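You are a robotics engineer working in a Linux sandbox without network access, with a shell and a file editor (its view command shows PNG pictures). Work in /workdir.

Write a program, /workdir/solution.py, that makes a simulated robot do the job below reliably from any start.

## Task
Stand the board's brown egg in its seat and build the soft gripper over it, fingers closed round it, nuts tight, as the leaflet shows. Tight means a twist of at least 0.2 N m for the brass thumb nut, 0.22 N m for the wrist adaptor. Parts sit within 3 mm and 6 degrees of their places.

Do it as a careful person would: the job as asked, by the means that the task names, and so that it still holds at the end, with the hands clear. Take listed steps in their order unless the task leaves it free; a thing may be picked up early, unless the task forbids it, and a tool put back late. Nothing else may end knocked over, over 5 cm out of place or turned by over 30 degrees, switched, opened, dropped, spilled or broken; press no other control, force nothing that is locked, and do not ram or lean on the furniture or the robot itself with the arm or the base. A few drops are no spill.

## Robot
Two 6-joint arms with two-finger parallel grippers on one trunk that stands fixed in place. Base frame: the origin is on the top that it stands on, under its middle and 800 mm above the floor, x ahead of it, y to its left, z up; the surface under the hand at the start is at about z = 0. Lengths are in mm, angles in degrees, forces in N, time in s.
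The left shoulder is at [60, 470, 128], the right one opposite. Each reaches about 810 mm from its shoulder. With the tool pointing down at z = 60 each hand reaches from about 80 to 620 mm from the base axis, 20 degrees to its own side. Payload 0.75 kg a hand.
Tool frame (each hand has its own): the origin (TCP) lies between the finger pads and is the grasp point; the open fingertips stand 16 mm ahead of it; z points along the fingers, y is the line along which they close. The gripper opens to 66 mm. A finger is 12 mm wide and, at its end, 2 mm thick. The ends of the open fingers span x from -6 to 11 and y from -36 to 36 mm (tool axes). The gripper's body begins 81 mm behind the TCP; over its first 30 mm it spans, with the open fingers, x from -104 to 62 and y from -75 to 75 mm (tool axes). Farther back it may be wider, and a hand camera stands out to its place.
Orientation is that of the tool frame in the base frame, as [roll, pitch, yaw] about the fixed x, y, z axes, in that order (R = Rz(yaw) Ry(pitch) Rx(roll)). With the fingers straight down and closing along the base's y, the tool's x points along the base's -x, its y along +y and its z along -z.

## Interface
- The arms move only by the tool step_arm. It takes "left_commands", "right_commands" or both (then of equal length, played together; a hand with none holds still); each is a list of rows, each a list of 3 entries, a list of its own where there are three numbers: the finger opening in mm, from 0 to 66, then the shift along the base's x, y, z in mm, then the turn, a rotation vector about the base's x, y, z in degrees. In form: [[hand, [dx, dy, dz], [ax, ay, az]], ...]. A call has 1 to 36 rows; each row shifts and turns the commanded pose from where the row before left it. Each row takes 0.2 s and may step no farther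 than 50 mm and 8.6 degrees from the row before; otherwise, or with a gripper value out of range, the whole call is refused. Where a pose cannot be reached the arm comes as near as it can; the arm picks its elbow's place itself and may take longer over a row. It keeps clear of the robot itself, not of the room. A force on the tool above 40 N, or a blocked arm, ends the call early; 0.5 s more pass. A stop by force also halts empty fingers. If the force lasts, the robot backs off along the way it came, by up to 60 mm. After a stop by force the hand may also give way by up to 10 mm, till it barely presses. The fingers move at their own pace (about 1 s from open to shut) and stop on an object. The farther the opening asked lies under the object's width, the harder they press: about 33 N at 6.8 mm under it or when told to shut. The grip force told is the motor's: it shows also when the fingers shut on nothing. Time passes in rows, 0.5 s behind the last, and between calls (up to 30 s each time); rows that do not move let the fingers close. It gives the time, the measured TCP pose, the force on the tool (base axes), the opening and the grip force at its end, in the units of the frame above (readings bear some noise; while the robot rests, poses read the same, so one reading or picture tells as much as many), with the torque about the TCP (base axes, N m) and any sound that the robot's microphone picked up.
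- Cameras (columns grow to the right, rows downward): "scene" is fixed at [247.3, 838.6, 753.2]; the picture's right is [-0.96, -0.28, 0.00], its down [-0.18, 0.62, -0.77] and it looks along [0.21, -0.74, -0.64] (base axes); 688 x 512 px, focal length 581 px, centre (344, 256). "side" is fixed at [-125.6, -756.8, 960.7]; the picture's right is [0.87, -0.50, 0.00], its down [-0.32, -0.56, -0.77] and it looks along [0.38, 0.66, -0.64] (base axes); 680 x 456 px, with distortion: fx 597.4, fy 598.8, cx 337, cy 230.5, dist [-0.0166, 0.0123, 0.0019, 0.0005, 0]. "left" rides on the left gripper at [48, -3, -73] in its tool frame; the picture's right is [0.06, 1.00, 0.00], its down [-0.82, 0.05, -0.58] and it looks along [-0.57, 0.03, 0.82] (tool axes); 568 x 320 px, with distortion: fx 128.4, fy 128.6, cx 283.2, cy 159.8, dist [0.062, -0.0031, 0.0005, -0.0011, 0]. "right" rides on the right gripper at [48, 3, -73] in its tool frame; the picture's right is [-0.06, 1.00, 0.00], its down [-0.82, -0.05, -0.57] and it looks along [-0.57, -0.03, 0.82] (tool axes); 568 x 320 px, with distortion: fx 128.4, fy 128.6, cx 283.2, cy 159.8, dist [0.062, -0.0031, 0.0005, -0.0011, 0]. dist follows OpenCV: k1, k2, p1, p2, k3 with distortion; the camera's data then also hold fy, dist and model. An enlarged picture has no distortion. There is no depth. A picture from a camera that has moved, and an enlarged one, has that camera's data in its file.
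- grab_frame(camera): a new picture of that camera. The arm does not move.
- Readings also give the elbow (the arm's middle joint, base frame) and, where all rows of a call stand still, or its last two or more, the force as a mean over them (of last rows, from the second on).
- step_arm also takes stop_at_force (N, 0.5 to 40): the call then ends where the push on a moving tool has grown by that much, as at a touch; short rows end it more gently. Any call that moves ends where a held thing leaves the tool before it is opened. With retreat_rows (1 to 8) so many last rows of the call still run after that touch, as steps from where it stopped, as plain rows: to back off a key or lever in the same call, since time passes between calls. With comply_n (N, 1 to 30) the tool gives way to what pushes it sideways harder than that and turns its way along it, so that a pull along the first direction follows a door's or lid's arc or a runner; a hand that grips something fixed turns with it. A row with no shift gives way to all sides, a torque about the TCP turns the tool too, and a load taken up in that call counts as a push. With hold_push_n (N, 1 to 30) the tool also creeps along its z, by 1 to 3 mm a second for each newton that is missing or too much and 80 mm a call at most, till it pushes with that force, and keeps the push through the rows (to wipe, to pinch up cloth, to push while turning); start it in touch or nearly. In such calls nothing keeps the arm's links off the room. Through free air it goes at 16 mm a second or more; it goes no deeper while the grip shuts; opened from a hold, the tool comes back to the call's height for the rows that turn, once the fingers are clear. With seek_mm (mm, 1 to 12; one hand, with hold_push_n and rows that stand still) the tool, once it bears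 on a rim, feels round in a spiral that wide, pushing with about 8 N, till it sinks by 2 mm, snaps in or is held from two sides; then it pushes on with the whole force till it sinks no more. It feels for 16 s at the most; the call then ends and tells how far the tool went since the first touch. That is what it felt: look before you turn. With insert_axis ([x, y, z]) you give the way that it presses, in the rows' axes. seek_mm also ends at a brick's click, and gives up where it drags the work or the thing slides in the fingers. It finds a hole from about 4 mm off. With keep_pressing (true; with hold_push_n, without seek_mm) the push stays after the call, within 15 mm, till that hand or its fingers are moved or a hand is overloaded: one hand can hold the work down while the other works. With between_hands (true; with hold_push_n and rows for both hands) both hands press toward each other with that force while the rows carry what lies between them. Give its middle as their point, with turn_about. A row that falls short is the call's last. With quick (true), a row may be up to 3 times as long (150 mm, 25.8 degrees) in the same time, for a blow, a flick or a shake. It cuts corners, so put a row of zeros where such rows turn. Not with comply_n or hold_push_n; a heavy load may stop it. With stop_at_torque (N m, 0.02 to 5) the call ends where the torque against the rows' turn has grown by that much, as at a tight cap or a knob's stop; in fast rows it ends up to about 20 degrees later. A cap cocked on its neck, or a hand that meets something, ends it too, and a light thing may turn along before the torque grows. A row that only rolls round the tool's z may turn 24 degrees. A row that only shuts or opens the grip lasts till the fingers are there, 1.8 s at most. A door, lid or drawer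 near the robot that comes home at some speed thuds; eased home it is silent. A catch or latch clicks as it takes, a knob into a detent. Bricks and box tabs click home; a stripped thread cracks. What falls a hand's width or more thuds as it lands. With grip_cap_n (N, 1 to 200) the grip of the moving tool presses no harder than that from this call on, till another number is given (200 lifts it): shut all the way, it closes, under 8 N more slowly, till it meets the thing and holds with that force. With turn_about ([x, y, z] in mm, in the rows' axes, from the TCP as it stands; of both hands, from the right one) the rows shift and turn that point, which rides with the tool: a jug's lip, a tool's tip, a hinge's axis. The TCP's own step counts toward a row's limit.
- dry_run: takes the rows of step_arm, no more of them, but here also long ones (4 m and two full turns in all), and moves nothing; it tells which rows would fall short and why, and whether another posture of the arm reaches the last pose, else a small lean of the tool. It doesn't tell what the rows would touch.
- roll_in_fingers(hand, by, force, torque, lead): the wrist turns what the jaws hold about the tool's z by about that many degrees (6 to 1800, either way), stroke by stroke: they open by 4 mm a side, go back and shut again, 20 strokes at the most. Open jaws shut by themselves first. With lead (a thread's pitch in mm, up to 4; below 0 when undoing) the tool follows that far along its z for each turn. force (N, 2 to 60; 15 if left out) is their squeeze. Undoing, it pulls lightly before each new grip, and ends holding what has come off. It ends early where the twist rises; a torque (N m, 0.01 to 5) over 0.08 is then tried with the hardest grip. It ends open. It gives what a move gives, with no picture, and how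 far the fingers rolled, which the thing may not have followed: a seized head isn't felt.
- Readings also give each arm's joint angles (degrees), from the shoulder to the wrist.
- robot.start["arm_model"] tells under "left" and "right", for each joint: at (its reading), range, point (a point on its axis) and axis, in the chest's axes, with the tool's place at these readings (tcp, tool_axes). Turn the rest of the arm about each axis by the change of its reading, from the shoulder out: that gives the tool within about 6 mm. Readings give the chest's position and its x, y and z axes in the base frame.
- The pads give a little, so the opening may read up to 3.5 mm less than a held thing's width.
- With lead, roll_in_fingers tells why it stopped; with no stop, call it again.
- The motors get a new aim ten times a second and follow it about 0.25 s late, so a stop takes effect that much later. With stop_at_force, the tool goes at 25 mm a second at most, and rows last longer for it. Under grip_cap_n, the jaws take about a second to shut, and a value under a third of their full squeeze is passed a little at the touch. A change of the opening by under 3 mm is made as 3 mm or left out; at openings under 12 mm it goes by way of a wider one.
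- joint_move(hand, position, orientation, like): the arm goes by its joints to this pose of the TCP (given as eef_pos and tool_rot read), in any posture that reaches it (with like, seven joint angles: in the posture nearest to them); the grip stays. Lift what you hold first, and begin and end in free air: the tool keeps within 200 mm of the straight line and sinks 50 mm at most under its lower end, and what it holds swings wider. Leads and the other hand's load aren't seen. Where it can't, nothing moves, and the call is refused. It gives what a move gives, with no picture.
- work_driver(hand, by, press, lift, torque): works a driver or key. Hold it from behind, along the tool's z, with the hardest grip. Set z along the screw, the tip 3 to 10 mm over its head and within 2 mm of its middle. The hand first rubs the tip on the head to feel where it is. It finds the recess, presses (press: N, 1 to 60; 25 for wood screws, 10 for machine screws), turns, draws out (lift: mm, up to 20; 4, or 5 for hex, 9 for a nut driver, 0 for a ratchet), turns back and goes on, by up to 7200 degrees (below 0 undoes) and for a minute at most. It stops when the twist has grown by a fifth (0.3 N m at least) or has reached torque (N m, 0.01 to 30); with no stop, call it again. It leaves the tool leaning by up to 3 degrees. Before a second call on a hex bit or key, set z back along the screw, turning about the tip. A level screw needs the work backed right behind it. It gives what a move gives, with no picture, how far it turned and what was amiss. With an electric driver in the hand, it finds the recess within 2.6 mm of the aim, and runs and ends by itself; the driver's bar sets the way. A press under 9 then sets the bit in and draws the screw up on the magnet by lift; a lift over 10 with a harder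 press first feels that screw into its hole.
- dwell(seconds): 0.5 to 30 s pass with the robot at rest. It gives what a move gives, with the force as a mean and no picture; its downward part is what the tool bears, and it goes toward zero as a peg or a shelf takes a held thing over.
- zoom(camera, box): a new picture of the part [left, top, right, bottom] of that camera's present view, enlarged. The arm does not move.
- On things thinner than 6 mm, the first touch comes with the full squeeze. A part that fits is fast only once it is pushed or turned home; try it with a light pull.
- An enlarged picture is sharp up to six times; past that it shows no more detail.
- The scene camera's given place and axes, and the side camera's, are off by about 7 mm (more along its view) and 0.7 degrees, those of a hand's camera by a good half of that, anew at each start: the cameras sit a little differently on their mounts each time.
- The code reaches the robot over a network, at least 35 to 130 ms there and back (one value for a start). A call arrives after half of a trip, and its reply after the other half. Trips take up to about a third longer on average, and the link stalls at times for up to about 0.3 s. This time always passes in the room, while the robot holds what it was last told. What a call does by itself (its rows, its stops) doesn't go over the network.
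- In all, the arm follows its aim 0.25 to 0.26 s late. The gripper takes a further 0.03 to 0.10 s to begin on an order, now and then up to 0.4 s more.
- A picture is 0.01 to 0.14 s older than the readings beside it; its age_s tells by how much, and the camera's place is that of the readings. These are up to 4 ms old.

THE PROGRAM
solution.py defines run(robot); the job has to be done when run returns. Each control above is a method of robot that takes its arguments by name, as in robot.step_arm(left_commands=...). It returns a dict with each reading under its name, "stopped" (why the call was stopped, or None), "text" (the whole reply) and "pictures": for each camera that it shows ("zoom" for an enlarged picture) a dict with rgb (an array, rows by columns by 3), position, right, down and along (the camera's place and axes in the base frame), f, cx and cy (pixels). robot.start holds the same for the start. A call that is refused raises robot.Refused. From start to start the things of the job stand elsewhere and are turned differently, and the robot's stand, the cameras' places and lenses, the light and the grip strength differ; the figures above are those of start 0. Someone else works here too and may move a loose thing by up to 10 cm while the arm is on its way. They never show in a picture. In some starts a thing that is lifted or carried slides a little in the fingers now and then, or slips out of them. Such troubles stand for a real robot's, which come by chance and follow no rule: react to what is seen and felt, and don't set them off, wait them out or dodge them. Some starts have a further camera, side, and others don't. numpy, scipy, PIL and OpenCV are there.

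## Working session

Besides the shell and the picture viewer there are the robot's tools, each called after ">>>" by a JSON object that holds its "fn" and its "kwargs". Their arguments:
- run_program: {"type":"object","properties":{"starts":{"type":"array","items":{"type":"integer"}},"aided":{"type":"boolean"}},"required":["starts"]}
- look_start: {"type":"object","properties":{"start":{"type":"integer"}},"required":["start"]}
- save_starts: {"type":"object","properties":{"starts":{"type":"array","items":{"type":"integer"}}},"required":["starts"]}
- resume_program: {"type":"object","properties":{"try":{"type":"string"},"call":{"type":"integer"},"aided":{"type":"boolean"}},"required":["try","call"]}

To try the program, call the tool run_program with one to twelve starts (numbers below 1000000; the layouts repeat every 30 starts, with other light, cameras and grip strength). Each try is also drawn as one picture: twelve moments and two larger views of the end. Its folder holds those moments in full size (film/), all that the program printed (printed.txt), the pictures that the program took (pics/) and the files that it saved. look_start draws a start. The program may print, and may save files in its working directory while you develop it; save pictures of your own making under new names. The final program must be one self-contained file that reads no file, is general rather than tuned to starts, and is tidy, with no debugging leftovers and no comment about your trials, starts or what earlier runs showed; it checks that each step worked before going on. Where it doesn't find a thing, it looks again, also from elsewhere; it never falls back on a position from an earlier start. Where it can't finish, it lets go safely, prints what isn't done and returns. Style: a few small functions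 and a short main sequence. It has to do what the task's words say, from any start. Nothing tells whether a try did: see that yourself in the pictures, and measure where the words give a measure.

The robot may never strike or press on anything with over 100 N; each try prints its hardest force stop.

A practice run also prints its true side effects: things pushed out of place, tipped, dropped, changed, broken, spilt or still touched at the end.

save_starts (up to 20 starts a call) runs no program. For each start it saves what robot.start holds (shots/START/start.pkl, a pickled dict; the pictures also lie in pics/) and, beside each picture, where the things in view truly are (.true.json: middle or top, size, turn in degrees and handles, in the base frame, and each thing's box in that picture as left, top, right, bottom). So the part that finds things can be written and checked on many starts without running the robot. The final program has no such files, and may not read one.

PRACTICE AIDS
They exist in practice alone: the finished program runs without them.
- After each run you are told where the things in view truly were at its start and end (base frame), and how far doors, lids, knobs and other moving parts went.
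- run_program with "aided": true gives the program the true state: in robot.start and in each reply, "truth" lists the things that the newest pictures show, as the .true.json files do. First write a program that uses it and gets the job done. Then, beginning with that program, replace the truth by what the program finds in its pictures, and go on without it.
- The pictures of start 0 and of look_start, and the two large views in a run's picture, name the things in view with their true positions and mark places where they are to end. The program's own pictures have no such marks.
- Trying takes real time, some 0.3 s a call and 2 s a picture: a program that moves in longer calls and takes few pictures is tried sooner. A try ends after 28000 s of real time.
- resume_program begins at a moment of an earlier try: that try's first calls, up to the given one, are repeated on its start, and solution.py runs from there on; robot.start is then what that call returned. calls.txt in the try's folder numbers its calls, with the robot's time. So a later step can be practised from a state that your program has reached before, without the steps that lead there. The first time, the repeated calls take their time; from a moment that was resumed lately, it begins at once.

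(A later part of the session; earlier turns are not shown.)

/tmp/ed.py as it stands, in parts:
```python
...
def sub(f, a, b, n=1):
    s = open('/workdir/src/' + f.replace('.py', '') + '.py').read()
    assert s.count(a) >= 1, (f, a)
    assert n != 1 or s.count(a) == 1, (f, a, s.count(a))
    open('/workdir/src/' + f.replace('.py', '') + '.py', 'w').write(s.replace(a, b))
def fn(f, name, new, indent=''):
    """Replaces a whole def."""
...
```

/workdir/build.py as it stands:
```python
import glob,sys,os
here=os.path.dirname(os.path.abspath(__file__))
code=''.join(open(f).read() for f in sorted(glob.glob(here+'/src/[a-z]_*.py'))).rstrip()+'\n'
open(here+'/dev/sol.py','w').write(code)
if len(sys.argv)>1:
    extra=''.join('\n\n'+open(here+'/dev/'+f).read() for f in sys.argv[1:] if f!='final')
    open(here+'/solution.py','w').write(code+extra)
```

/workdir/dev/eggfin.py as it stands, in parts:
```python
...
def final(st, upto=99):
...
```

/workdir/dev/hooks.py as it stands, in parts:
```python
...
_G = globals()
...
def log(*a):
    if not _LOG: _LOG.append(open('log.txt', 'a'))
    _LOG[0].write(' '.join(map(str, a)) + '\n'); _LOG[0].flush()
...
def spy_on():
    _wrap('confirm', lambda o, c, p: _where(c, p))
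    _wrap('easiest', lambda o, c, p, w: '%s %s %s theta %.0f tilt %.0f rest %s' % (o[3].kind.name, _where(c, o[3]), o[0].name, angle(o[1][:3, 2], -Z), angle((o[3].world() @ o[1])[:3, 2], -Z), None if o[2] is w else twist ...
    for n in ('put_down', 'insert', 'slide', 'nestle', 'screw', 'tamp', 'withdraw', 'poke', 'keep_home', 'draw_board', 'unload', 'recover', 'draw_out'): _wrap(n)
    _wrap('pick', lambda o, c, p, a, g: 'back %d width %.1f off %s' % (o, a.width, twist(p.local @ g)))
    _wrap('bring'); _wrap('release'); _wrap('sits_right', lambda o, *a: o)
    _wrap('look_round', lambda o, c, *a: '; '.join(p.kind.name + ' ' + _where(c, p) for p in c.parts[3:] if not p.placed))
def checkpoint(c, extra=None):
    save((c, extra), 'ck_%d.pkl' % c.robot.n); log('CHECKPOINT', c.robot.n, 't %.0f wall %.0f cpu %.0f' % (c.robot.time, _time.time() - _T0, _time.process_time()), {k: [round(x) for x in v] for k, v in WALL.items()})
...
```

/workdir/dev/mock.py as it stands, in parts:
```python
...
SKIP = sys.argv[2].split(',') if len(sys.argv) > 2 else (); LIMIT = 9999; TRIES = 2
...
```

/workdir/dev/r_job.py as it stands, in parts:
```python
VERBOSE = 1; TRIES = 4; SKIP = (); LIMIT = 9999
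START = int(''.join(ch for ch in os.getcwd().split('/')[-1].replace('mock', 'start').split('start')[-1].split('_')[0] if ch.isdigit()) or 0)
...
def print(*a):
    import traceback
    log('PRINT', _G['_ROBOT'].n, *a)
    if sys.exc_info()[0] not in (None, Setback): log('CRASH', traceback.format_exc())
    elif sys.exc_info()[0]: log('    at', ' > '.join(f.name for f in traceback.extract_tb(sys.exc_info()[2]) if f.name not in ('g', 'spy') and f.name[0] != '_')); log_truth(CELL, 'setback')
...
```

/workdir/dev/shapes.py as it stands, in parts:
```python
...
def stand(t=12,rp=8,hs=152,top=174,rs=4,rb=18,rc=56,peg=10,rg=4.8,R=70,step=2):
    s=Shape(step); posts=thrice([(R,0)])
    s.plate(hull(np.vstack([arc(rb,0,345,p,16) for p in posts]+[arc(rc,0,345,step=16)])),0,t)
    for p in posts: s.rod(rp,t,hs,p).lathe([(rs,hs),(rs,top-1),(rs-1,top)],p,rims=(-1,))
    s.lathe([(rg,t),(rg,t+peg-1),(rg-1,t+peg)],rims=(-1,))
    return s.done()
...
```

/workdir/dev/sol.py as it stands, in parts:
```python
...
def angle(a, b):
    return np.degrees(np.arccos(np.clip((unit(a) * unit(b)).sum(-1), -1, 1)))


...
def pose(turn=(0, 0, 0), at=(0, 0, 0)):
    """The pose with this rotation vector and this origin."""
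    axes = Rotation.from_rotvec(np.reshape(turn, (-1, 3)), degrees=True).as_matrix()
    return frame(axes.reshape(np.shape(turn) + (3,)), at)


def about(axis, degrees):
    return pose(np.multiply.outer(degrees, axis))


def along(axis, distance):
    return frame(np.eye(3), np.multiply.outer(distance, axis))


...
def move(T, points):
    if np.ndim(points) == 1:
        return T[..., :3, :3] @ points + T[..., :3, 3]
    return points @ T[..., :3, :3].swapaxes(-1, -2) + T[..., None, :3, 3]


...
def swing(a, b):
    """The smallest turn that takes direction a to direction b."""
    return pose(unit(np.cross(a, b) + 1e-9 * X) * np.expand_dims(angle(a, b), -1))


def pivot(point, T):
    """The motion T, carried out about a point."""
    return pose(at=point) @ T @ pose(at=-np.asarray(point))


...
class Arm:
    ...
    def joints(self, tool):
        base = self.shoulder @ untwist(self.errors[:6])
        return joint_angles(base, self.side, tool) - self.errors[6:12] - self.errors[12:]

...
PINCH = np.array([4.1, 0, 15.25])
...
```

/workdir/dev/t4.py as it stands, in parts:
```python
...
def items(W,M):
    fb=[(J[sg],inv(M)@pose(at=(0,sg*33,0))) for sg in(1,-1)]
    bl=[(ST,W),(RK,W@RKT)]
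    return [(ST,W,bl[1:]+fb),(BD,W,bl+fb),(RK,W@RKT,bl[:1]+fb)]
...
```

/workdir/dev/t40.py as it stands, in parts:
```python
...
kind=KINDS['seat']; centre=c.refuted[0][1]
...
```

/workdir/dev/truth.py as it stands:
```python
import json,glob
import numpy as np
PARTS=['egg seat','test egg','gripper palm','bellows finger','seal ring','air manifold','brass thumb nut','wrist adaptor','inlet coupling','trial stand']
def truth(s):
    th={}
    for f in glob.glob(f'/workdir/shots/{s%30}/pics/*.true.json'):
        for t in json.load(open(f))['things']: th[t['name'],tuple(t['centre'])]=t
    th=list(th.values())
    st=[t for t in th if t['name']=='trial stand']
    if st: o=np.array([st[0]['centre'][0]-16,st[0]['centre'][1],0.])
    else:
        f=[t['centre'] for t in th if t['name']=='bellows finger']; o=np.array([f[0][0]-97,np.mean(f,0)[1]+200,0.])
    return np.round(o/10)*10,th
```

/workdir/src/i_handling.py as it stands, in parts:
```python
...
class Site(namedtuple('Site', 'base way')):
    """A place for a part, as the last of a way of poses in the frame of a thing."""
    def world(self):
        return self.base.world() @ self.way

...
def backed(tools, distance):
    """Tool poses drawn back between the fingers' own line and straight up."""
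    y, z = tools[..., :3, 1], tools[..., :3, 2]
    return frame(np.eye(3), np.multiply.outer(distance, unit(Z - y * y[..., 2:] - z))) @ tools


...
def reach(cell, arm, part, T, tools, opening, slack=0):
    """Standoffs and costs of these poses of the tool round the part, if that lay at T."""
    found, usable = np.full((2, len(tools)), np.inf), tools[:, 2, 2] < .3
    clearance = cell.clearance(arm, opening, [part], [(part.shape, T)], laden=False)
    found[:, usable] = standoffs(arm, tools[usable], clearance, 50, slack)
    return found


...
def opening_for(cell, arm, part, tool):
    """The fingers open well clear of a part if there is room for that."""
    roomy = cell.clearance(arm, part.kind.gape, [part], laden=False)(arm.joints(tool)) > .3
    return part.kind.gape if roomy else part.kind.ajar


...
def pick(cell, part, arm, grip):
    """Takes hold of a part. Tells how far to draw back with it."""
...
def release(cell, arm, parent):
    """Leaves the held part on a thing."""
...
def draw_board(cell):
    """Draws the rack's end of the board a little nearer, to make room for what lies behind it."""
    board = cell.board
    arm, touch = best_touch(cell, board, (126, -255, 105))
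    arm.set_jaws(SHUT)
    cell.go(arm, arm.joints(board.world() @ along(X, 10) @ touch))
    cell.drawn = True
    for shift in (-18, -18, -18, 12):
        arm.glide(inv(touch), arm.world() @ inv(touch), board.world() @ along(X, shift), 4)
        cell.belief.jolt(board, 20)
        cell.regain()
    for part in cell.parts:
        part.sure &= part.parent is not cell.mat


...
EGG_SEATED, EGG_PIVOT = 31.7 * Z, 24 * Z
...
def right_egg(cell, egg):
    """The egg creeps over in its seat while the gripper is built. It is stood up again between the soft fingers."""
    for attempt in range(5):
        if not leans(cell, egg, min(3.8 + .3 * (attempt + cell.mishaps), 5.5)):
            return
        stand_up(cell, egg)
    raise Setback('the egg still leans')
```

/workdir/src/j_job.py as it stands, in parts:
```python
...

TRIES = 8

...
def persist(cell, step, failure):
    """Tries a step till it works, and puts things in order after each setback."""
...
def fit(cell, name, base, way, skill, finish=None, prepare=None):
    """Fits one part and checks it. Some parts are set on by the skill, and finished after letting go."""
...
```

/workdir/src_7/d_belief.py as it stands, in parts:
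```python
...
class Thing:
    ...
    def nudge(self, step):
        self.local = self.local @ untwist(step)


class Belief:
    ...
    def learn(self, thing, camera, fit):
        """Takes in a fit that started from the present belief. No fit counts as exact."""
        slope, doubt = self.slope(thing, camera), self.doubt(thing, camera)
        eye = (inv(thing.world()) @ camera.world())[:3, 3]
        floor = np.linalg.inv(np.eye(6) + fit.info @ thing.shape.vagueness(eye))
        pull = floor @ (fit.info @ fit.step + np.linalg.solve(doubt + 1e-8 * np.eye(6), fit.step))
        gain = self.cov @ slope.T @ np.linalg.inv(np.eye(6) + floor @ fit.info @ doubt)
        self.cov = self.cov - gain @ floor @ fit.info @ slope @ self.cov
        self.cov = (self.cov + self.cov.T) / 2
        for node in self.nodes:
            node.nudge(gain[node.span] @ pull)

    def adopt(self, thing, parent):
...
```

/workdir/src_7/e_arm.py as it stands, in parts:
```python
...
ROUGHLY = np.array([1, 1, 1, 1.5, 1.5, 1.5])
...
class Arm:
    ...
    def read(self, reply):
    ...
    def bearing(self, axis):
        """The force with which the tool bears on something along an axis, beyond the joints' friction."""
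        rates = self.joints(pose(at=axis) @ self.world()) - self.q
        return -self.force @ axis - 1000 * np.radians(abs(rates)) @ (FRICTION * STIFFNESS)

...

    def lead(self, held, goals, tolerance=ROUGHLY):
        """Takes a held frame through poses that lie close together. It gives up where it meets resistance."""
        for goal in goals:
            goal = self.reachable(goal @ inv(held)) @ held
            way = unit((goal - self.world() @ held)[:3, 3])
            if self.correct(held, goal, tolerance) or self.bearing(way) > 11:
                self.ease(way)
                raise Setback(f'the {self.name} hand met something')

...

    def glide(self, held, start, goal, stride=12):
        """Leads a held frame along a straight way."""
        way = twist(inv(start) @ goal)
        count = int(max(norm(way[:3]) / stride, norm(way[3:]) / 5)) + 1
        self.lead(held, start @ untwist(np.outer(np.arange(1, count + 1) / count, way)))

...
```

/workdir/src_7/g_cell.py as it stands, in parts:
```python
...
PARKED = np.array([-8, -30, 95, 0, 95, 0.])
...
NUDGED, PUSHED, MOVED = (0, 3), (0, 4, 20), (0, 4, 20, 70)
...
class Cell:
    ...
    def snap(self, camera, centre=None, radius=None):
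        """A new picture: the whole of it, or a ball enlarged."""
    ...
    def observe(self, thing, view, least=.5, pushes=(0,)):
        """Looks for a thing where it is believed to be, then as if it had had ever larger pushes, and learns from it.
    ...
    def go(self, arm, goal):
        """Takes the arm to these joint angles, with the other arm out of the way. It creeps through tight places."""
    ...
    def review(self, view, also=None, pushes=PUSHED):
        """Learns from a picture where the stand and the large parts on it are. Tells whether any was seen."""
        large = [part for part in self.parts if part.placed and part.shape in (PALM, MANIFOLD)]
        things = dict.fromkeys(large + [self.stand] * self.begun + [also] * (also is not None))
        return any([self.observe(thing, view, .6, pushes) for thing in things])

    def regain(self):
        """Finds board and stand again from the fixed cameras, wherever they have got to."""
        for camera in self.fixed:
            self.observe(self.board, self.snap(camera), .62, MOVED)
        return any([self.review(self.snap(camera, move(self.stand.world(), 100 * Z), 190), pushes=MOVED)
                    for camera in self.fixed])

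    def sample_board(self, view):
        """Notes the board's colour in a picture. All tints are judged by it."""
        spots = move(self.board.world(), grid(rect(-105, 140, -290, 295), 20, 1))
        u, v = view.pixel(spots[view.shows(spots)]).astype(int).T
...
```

```bash
cd /workdir; python3 - <<'E'
exec(open('/tmp/ed.py').read())
sub('d_belief.py','''        self.cov = self.cov - gain @ floor @ fit.info @ slope @ self.cov
        self.cov = (self.cov + self.cov.T) / 2
        for node in self.nodes:
            node.nudge(gain[node.span] @ pull)
''','''        cov, carry = self.cov - gain @ floor @ fit.info @ slope @ self.cov, np.eye(len(self.cov))
        axes = {node: node.world()[:3, :3] for node in self.nodes if isinstance(node, Thing)}
        for node in self.nodes:
            node.nudge(gain[node.span] @ pull)
        for node, before in axes.items():  # what doubt is left keeps its direction in the room
            carry[node.span, node.span] = np.kron(np.eye(2), node.world()[:3, :3].T @ before)
        self.cov = carry @ (cov + cov.T) / 2 @ carry.T
''')
fn('g_cell.py','regain','''    def regain(self):
        """Finds board and stand again from the fixed cameras, wherever they have got to."""
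        for camera in self.fixed:
            self.observe(self.board, self.snap(camera), .62, MOVED)
        found = [self.review(self.snap(camera, move(self.stand.world(), 100 * Z), 190), pushes=MOVED)
                 for camera in self.fixed]
        for camera in self.fixed:
            self.observe(self.board, self.snap(camera), .62)
        return any(found)
''','    ')
sub('e_arm.py','def lead(self, held, goals, tolerance=ROUGHLY):','def lead(self, held, goals, tolerance=ROUGHLY, limit=11):')
sub('e_arm.py','self.bearing(way) > 11','self.bearing(way) > limit')
sub('e_arm.py','def glide(self, held, start, goal, stride=12):','def glide(self, held, start, goal, stride=12, limit=11):')
sub('e_arm.py','np.arange(1, count + 1) / count, way)))','np.arange(1, count + 1) / count, way)), limit=limit)')
sub('i_handling.py','board.world() @ along(X, shift), 4)','board.world() @ along(X, shift), 4, 20)')
sub('j_job.py','TRIES = 8','TRIES = 12')
E
sed -i "s/for n in ('put_down',/for n in ('stand_up', 'put_down',/" dev/hooks.py
sed -i 's/VERBOSE = 1; TRIES = 4;/VERBOSE = 1;/' dev/r_job.py
cp dev/config.py dev/config_054.py
cat > dev/config.py <<'E'
LIMIT = 800; TRIES = 4; SKIP = ('palm', 'nut', 'finger', 'ring', 'manifold', 'adaptor', 'coupling')
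def tilt_egg(cell, egg, az):
    goal = pose(at=EGG_SEATED) @ pivot(EGG_PIVOT, pose(13 * np.array([np.cos(az), np.sin(az), 0])))
    site = cell.site = Site(cell.stand, along(Z, [1.5, 0]) @ goal)
    egg.local = pose(at=EGG_SEATED) @ pivot(EGG_PIVOT, swing(Z, egg.local[:3, 2]))
    arm, grip = shoulder_grip(cell, egg, site.world()[-1])
    pick(cell, egg, arm, grip)
    lifted = along(Z, 1.5) @ egg.world()
    arm.glide(egg.local, egg.world(), lifted, 1)
    arm.glide(egg.local, lifted, site.world()[0], 1.5)
    arm.glide(egg.local, site.world()[0], along(Z, -3) @ site.world()[0], 1.5)
    release(cell, arm, cell.stand)
    egg.local = pose(at=EGG_SEATED)
    cell.go(arm, PARKED); log('TILTED')
_sg = shoulder_grip
def shoulder_grip(cell, egg, goal):
    arm, g = _sg(cell, egg, goal); log('    shoulder', arm.name, 'h %.0f' % move(g, PINCH)[2], 'z', g[:3, 2].round(2).tolist(), 'x', g[:3, 0].round(2).tolist()); return arm, g
def build(cell):
    fit(cell, 'seat', cell.stand, along(Z, [25, 12]), insert)
    egg = fit(cell, 'egg', cell.stand, along(Z, [38, 31.7]), nestle)
    rng = np.random.default_rng(START)
    for k in range(3):
        az = rng.uniform(0, 6.3)
        persist(cell, lambda: tilt_egg(cell, egg, az), 'no tilt')
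        persist(cell, lambda: right_egg(cell, egg), 'the egg is not upright'); log('RIGHTED', _G.get('_TILT'))
        if cell.robot.time > 480: break
    checkpoint(cell)
    persist(cell, lambda: draw_board(cell), 'no drag')
E
python3 build.py hooks.py r_job.py && cd dev && export OMP_NUM_THREADS=1 && cat mock.py | head -120
```

```text
"""python3 mock.py START : runs /workdir/solution.py's logic against a perfect robot, with vision stubbed."""
import sys, os, pickle, json
st = int(sys.argv[1]); os.makedirs('/tmp/mock%d' % st, exist_ok=True); os.chdir('/tmp/mock%d' % st)
if os.path.exists('log.txt'): os.remove('log.txt')
sys.path.insert(0, '/workdir/dev')
exec(open('/workdir/solution.py').read())
from truth import truth
class Mock:
    class Refused(Exception): pass
    def __init__(s):
        s.start = pickle.load(open('/workdir/shots/%d/start.pkl' % (st % 30), 'rb')); s.r = {k: v for k, v in s.start.items() if k != 'pictures'}; s.turned = 0; s.cmd = {}
    def sag(s, arm, q):
        _, fore, tool = links(arm.shoulder, arm.side, q + .01 * np.eye(7, 6, -1)); h = .05 * fore[..., 2, 3] + .145 * move(tool, -96 * Z)[..., 2]
        return (h[1:] - h[0]) / .01 / STIFFNESS
    def step_arm(s, **k):
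        name = 'left' if 'left_commands' in k else 'right'; rows = k[name + '_commands']; arm = [a for a in CELL.arms if a.name == name][0]
        assert 1 <= len(rows) <= 36; json.dumps(k)
        lim = 3 if k.get('quick') else 1
        T = s.cmd.setdefault(name, links(arm.shoulder, arm.side, arm.q + s.sag(arm, arm.q))[2]); r = s.r = dict(s.r, stopped=None, text='')
        for o, d, a in rows:
            assert 0 <= o <= 66 and norm(d) <= 50 * lim and norm(a) <= 8.6 * lim, (o, d, a)
            T[:3, 3] += d; T[:3, :3] = pose(a)[:3, :3] @ T[:3, :3]
            if 'stop_at_torque' in k: s.turned += norm(a)
        r['time'] += .2 * len(rows) + .6; r[name + '_wrist_torque'] = [0, 0, .4 * (s.turned > 2200)]; r[name + '_wrist_force'] = [0, 0, 0]
        if 'stop_at_torque' in k and s.turned > 2200: r['stopped'] = 'torque'
        if 'hold_push_n' in k and arm.load is not None:
            ax = np.array(k['insert_axis']); T[:3, 3] += ax * ((GOAL - arm.load.world())[:3, 3] @ ax - 6 * (arm.load.kind.name in ('nut', 'adaptor'))); s.turned = 0
        q = joint_angles(arm.shoulder, arm.side, T); P = links(arm.shoulder, arm.side, q - s.sag(arm, q))[2]
        if o < 1:
            near = arm.load or min(CELL.parts, key=lambda p: norm(p.centre() - move(arm.world(), PINCH))); o = near.kind.girth(inv(near.world()) @ arm.world()) - 1
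        r[name + '_grip_width'] = o; r[name + '_eef_pos'] = P[:3, 3]; r[name + '_tool_rot'] = Rotation.from_matrix(P[:3, :3]).as_euler('xyz', degrees=True)
        return r
    def dwell(s, **k): s.r = dict(s.r, time=s.r["time"] + k["seconds"]); return s.r
    def zoom(s, **k): s.r = dict(s.r, time=s.r['time'] + .3); return s.r
def snap(s, camera, centre=None, radius=None):
    if centre is not None: camera.box(centre, radius)
    s.robot.zoom(); import copy
    return s.stamp(copy.copy(camera.first), camera)
Cell.snap = snap; Cell.observe = lambda *a, **k: True; endwise = lambda *a: 99; Cell.sample_board = lambda *a: None
FRICTION = FRICTION * 1e-3
NAMES = {'egg seat': 'seat', 'test egg': 'egg', 'gripper palm': 'palm', 'seal ring': 'ring', 'air manifold': 'manifold', 'brass thumb nut': 'nut', 'wrist adaptor': 'adaptor', 'inlet coupling': 'coupling'}
o, things = truth(st)
def find_station(s):
    s.board.local = pose(at=o + 23 * Z)
    for t in (s.board, s.stand, s.mat, s.station): s.belief.reset(t, spread(1, 1, 1, .1, .1, .1))
Cell.find_station = find_station
def true_pose(kind, t):
    return about(Z, t['yaw'])[:3, :3], t
def true_pose(kind, t):
    tilt = t.get('tilt', 0)
    R = about(Z, t['yaw']) @ about(Y, tilt)
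    pts = kind.shape.points
    return pose(at=np.array(t['centre'], float)) @ R @ pose(at=-(pts.min(0) + pts.max(0)) / 2)
def search(cell, views, spots):
    if len(cell.parts) > 3: return
    for t in things:
        if t['name'] in NAMES:
            kind = KINDS[NAMES[t['name']]]; Part(cell, kind, true_pose(kind, t))
def confirm(cell, part):
    views = []
    for _ in range(2): views.append(cell.examine(part.centre(), part.kind.shape.radius + 18, views, [part]))
    part.sure = True
SKIP = sys.argv[2].split(',') if len(sys.argv) > 2 else (); LIMIT = 9999; TRIES = 2
def save(*a): pass
run(Mock())
```

```bash
cd /workdir/dev; export OMP_NUM_THREADS=1; timeout 200 python3 mock.py 4 2>&1 | tail -5; grep -v "   see" /tmp/mock4/log.txt | cut -c1-200 | tail -42
```

```text
    pinch 112-113 [ 0.4  0.2  0.5  0.1 -0.  -0.1] w 42.0 q [45.7 19.2 97.1 -0.7 73.7 -4.1]
pick egg calls 101-113 t 129 cpu 0.1 back 50 width 42.0 off [ 0.1 -0.   0.5 -0.   0.1 -0.1]
draw_out calls 113-117 t 131 cpu 0.0 
bring calls 117-126 t 143 cpu 0.3 
    align 126-132 [-0.2 -0.2  0.3  0.2 -0.1 -0. ] doubt [13.6 12.1 11.   4.8  3.4  2.8]
    press 136 2 {} went [ 0.  -0.   2.5] err [-0.1 -0.  -0.   0.3 -0.1 -0.1] F [0 0 0] mean None w 42.0 t 1.8 
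nestle calls 126-136 t 149 cpu 0.1 
release calls 136-144 t 155 cpu 0.0 
MEASURE False sure True est 0.0 dir 0 true None doubt [2.2 2.2 0.6 5.  5.  0. ] took 11
    misfit 0.0 mm 0.0 deg [0. 0. 0. 0. 0. 0.] doubt [2.2 2.2 0.6 5.  5.  0. ] stand [0. 0. 0.] board [360.   0.   0.]
sits_right egg calls 144-155 t 167 cpu 0.3 True
CHECKPOINT 155 t 167 wall 4 cpu 5 {'step_arm': [86, 0, 143], 'zoom': [69, 0, 21]}
    shoulder left h 37 z [-0.49, -0.85, -0.17] x [0.09, 0.15, -0.98]
    pinch 167-168 [ 0.2 -0.1  0.3 -0.   0.1  0. ] w 42.0 q [  35.    43.5   81.1   84.6   80.2 -123.7]
pick egg calls 155-168 t 184 cpu 0.1 back 50 width 42.0 off [0.3 0.  0.1 0.  0.  0. ]
release calls 176-182 t 195 cpu 0.0 
TILTED
MEASURE False sure True est 0.0 dir 0 true None doubt [2.2 2.2 0.6 5.  5.  0. ] took 11
RIGHTED None
    shoulder left h 41 z [-0.47, -0.81, -0.34] x [0.17, 0.3, -0.94]
    pinch 205-206 [ 0.1 -0.1  0.3 -0.1  0.1 -0.1] w 42.0 q [  36.2   39.5   80.    75.2   75.2 -116.5]
pick egg calls 194-206 t 225 cpu 0.1 back 50 width 42.0 off [ 0.2 -0.   0.2 -0.1  0.1 -0. ]
release calls 215-221 t 237 cpu 0.0 
TILTED
MEASURE False sure True est 0.0 dir 0 true None doubt [2.2 2.2 0.6 5.  5.  0. ] took 11
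RIGHTED None
    shoulder right h 37 z [1.0, 0.0, -0.09] x [-0.09, 0.0, -1.0]
    pinch 245-246 [-0.4 -0.5  0.3 -0.1 -0.1  0.1] w 42.0 q [ 79.9  42.6  87.6 -92.8  79.1 129.9]
pick egg calls 233-246 t 270 cpu 0.1 back 50 width 42.0 off [0.2 0.  0.5 0.1 0.1 0.1]
release calls 255-263 t 283 cpu 0.0 
TILTED
MEASURE False sure True est 0.0 dir 0 true None doubt [2.2 2.2 0.6 5.  5.  0. ] took 11
RIGHTED None
CHECKPOINT 275 t 300 wall 7 cpu 7 {'step_arm': [170, 0, 266], 'zoom': [105, 0, 32]}
    touch right [-0.32, 0.38, -0.87] x [0.77, 0.64, 0.0] 
    regain True board [360.   0.   0.] stand [0. 0. 0.] F [array([0, 0, 0]), array([0, 0, 0])]
    regain True board [360.   0.   0.] stand [0. 0. 0.] F [array([0, 0, 0]), array([0, 0, 0])]
    regain True board [360.   0.   0.] stand [0. 0. 0.] F [array([0, 0, 0]), array([0, 0, 0])]
    regain True board [360.   0.   0.] stand [0. 0. 0.] F [array([0, 0, 0]), array([0, 0, 0])]
draw_board calls 275-322 t 334 cpu 0.6 
CHECKPOINT 322 t 334 wall 7 cpu 8 {'step_arm': [192, 0, 292], 'zoom': [130, 0, 39]}
withdraw calls 322-323 t 340 cpu 0.1 
```

```bash
cd /workdir; python3 build.py; cat > dev/eggpin2.py <<'E'
from eggfin import *
import time
for st in map(int, sys.argv[1:]):
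  for turn in (0, -20, 20):
    c = final(st); egg=[p for p in c.parts if p.kind.name=='egg' and p.placed][0]
    c.stand.local = about(Z, turn)
    up = pose(at=EGG_SEATED); res=[]; t=time.time()
    for az in range(0,360,60):
        egg.local=up@pivot(EGG_PIVOT, pose(14*np.array([np.cos(np.radians(az)),np.sin(np.radians(az)),0])))
        try:
            arm,g=shoulder_grip(c,egg,c.stand.world()@up)
            b,cost=reach(c,arm,egg,egg.world(),(egg.world()@g)[None],48)[:,0]
            c.go(arm, arm.joints(backed(egg.world()@g,b))) if 0 else 0
            res.append('%s az%d l%d b%d c%.0f o%d'%(arm.name[0],np.degrees(np.arctan2(-g[1,2],-g[0,2])),angle(g[:3,2],-Z),b,cost,opening_for(c,arm,egg,egg.world()@g)))
        except Setback: res.append('NONE')
    print(st,turn,' | '.join(res),'%.1fs'%(time.time()-t),flush=True)
E
cd dev; export OMP_NUM_THREADS=1; timeout 500 python3 eggpin2.py 2 3 13 0 8; cd ..; python3 build.py hooks.py r_job.py
```

```text
2 0 l az59 l90 b130 c4 o54 | r az-180 l90 b130 c4 o48 | l az59 l80 b100 c3 o54 | l az59 l80 b100 c3 o54 | r az-180 l70 b20 c11 o54 | r az-180 l70 b130 c4 o54 0.8s
2 -20 r az-180 l90 b20 c11 o54 | l az-180 l90 b20 c11 o54 | l az-180 l90 b130 c4 o54 | l az-180 l90 b20 c11 o54 | l az-180 l80 b100 c3 o54 | l az-180 l75 b100 c3 o54 0.7s
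2 20 l az59 l90 b130 c4 o54 | r az-180 l90 b130 c4 o54 | l az59 l80 b100 c2 o54 | l az59 l80 b100 c3 o54 | r az-180 l80 b100 c3 o54 | r az-180 l80 b100 c3 o54 0.8s
3 0 l az59 l90 b130 c4 o54 | l az59 l90 b20 c11 o54 | l az59 l80 b100 c2 o54 | l az59 l80 b100 c2 o54 | r az-180 l65 b20 c11 o54 | l az59 l90 b130 c4 o54 0.7s
3 -20 l az59 l90 b130 c4 o54 | l az-180 l90 b130 c4 o54 | l az59 l80 b100 c3 o54 | l az59 l80 b100 c3 o54 | l az-180 l80 b100 c3 o54 | l az-180 l80 b100 c3 o54 0.8s
3 20 l az59 l90 b130 c4 o54 | r az-180 l90 b130 c4 o54 | l az59 l80 b100 c3 o54 | l az59 l80 b100 c3 o54 | r az-180 l80 b100 c3 o54 | r az-180 l80 b100 c3 o54 0.9s
13 0 l az59 l90 b130 c4 o54 | l az-180 l90 b130 c5 o54 | l az59 l80 b100 c3 o54 | l az59 l80 b100 c3 o54 | l az-180 l65 b130 c5 o54 | l az-180 l80 b100 c3 o54 0.7s
13 -20 l az59 l85 b20 c12 o48 | l az59 l80 b20 c13 o48 | l az59 l60 b20 c12 o48 | l az59 l65 b20 c11 o54 | l az59 l85 b20 c12 o48 | l az59 l85 b20 c12 o48 0.6s
13 20 l az59 l90 b130 c4 o54 | l az-180 l90 b130 c4 o54 | l az59 l80 b100 c3 o54 | l az59 l80 b100 c3 o54 | l az-180 l80 b100 c3 o54 | l az-180 l80 b100 c3 o54 0.7s
0 0 l az59 l90 b130 c4 o54 | l az-180 l90 b130 c4 o54 | l az59 l80 b100 c2 o54 | l az59 l80 b100 c2 o54 | l az-180 l80 b100 c3 o54 | l az-180 l80 b100 c3 o54 0.9s
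0 -20 l az59 l90 b130 c4 o54 | l az-180 l90 b130 c4 o54 | l az59 l75 b100 c4 o54 | l az59 l75 b100 c3 o54 | l az-180 l75 b100 c4 o54 | l az-180 l80 b100 c3 o54 0.8s
0 20 l az59 l90 b130 c4 o54 | l az-180 l90 b130 c4 o48 | l az59 l80 b100 c3 o54 | l az59 l80 b100 c3 o54 | l az-180 l80 b20 c11 o54 | l az-180 l65 b130 c4 o54 0.8s
8 0 l az59 l90 b130 c4 o54 | l az59 l90 b20 c11 o54 | l az59 l80 b100 c3 o54 | l az59 l80 b100 c3 o54 | l az-180 l70 b20 c11 o54 | l az59 l90 b130 c4 o54 0.8s
8 -20 l az59 l90 b130 c4 o54 | l az-180 l90 b130 c4 o54 | l az59 l80 b100 c3 o54 | l az59 l80 b100 c3 o54 | l az-180 l80 b100 c3 o54 | l az-180 l80 b100 c3 o54 0.8s
8 20 l az59 l90 b130 c4 o54 | l az59 l90 b20 c12 o54 | l az59 l80 b100 c3 o54 | l az59 l80 b100 c3 o54 | l az-180 l70 b20 c11 o54 | l az59 l90 b130 c4 o54 0.9s
```

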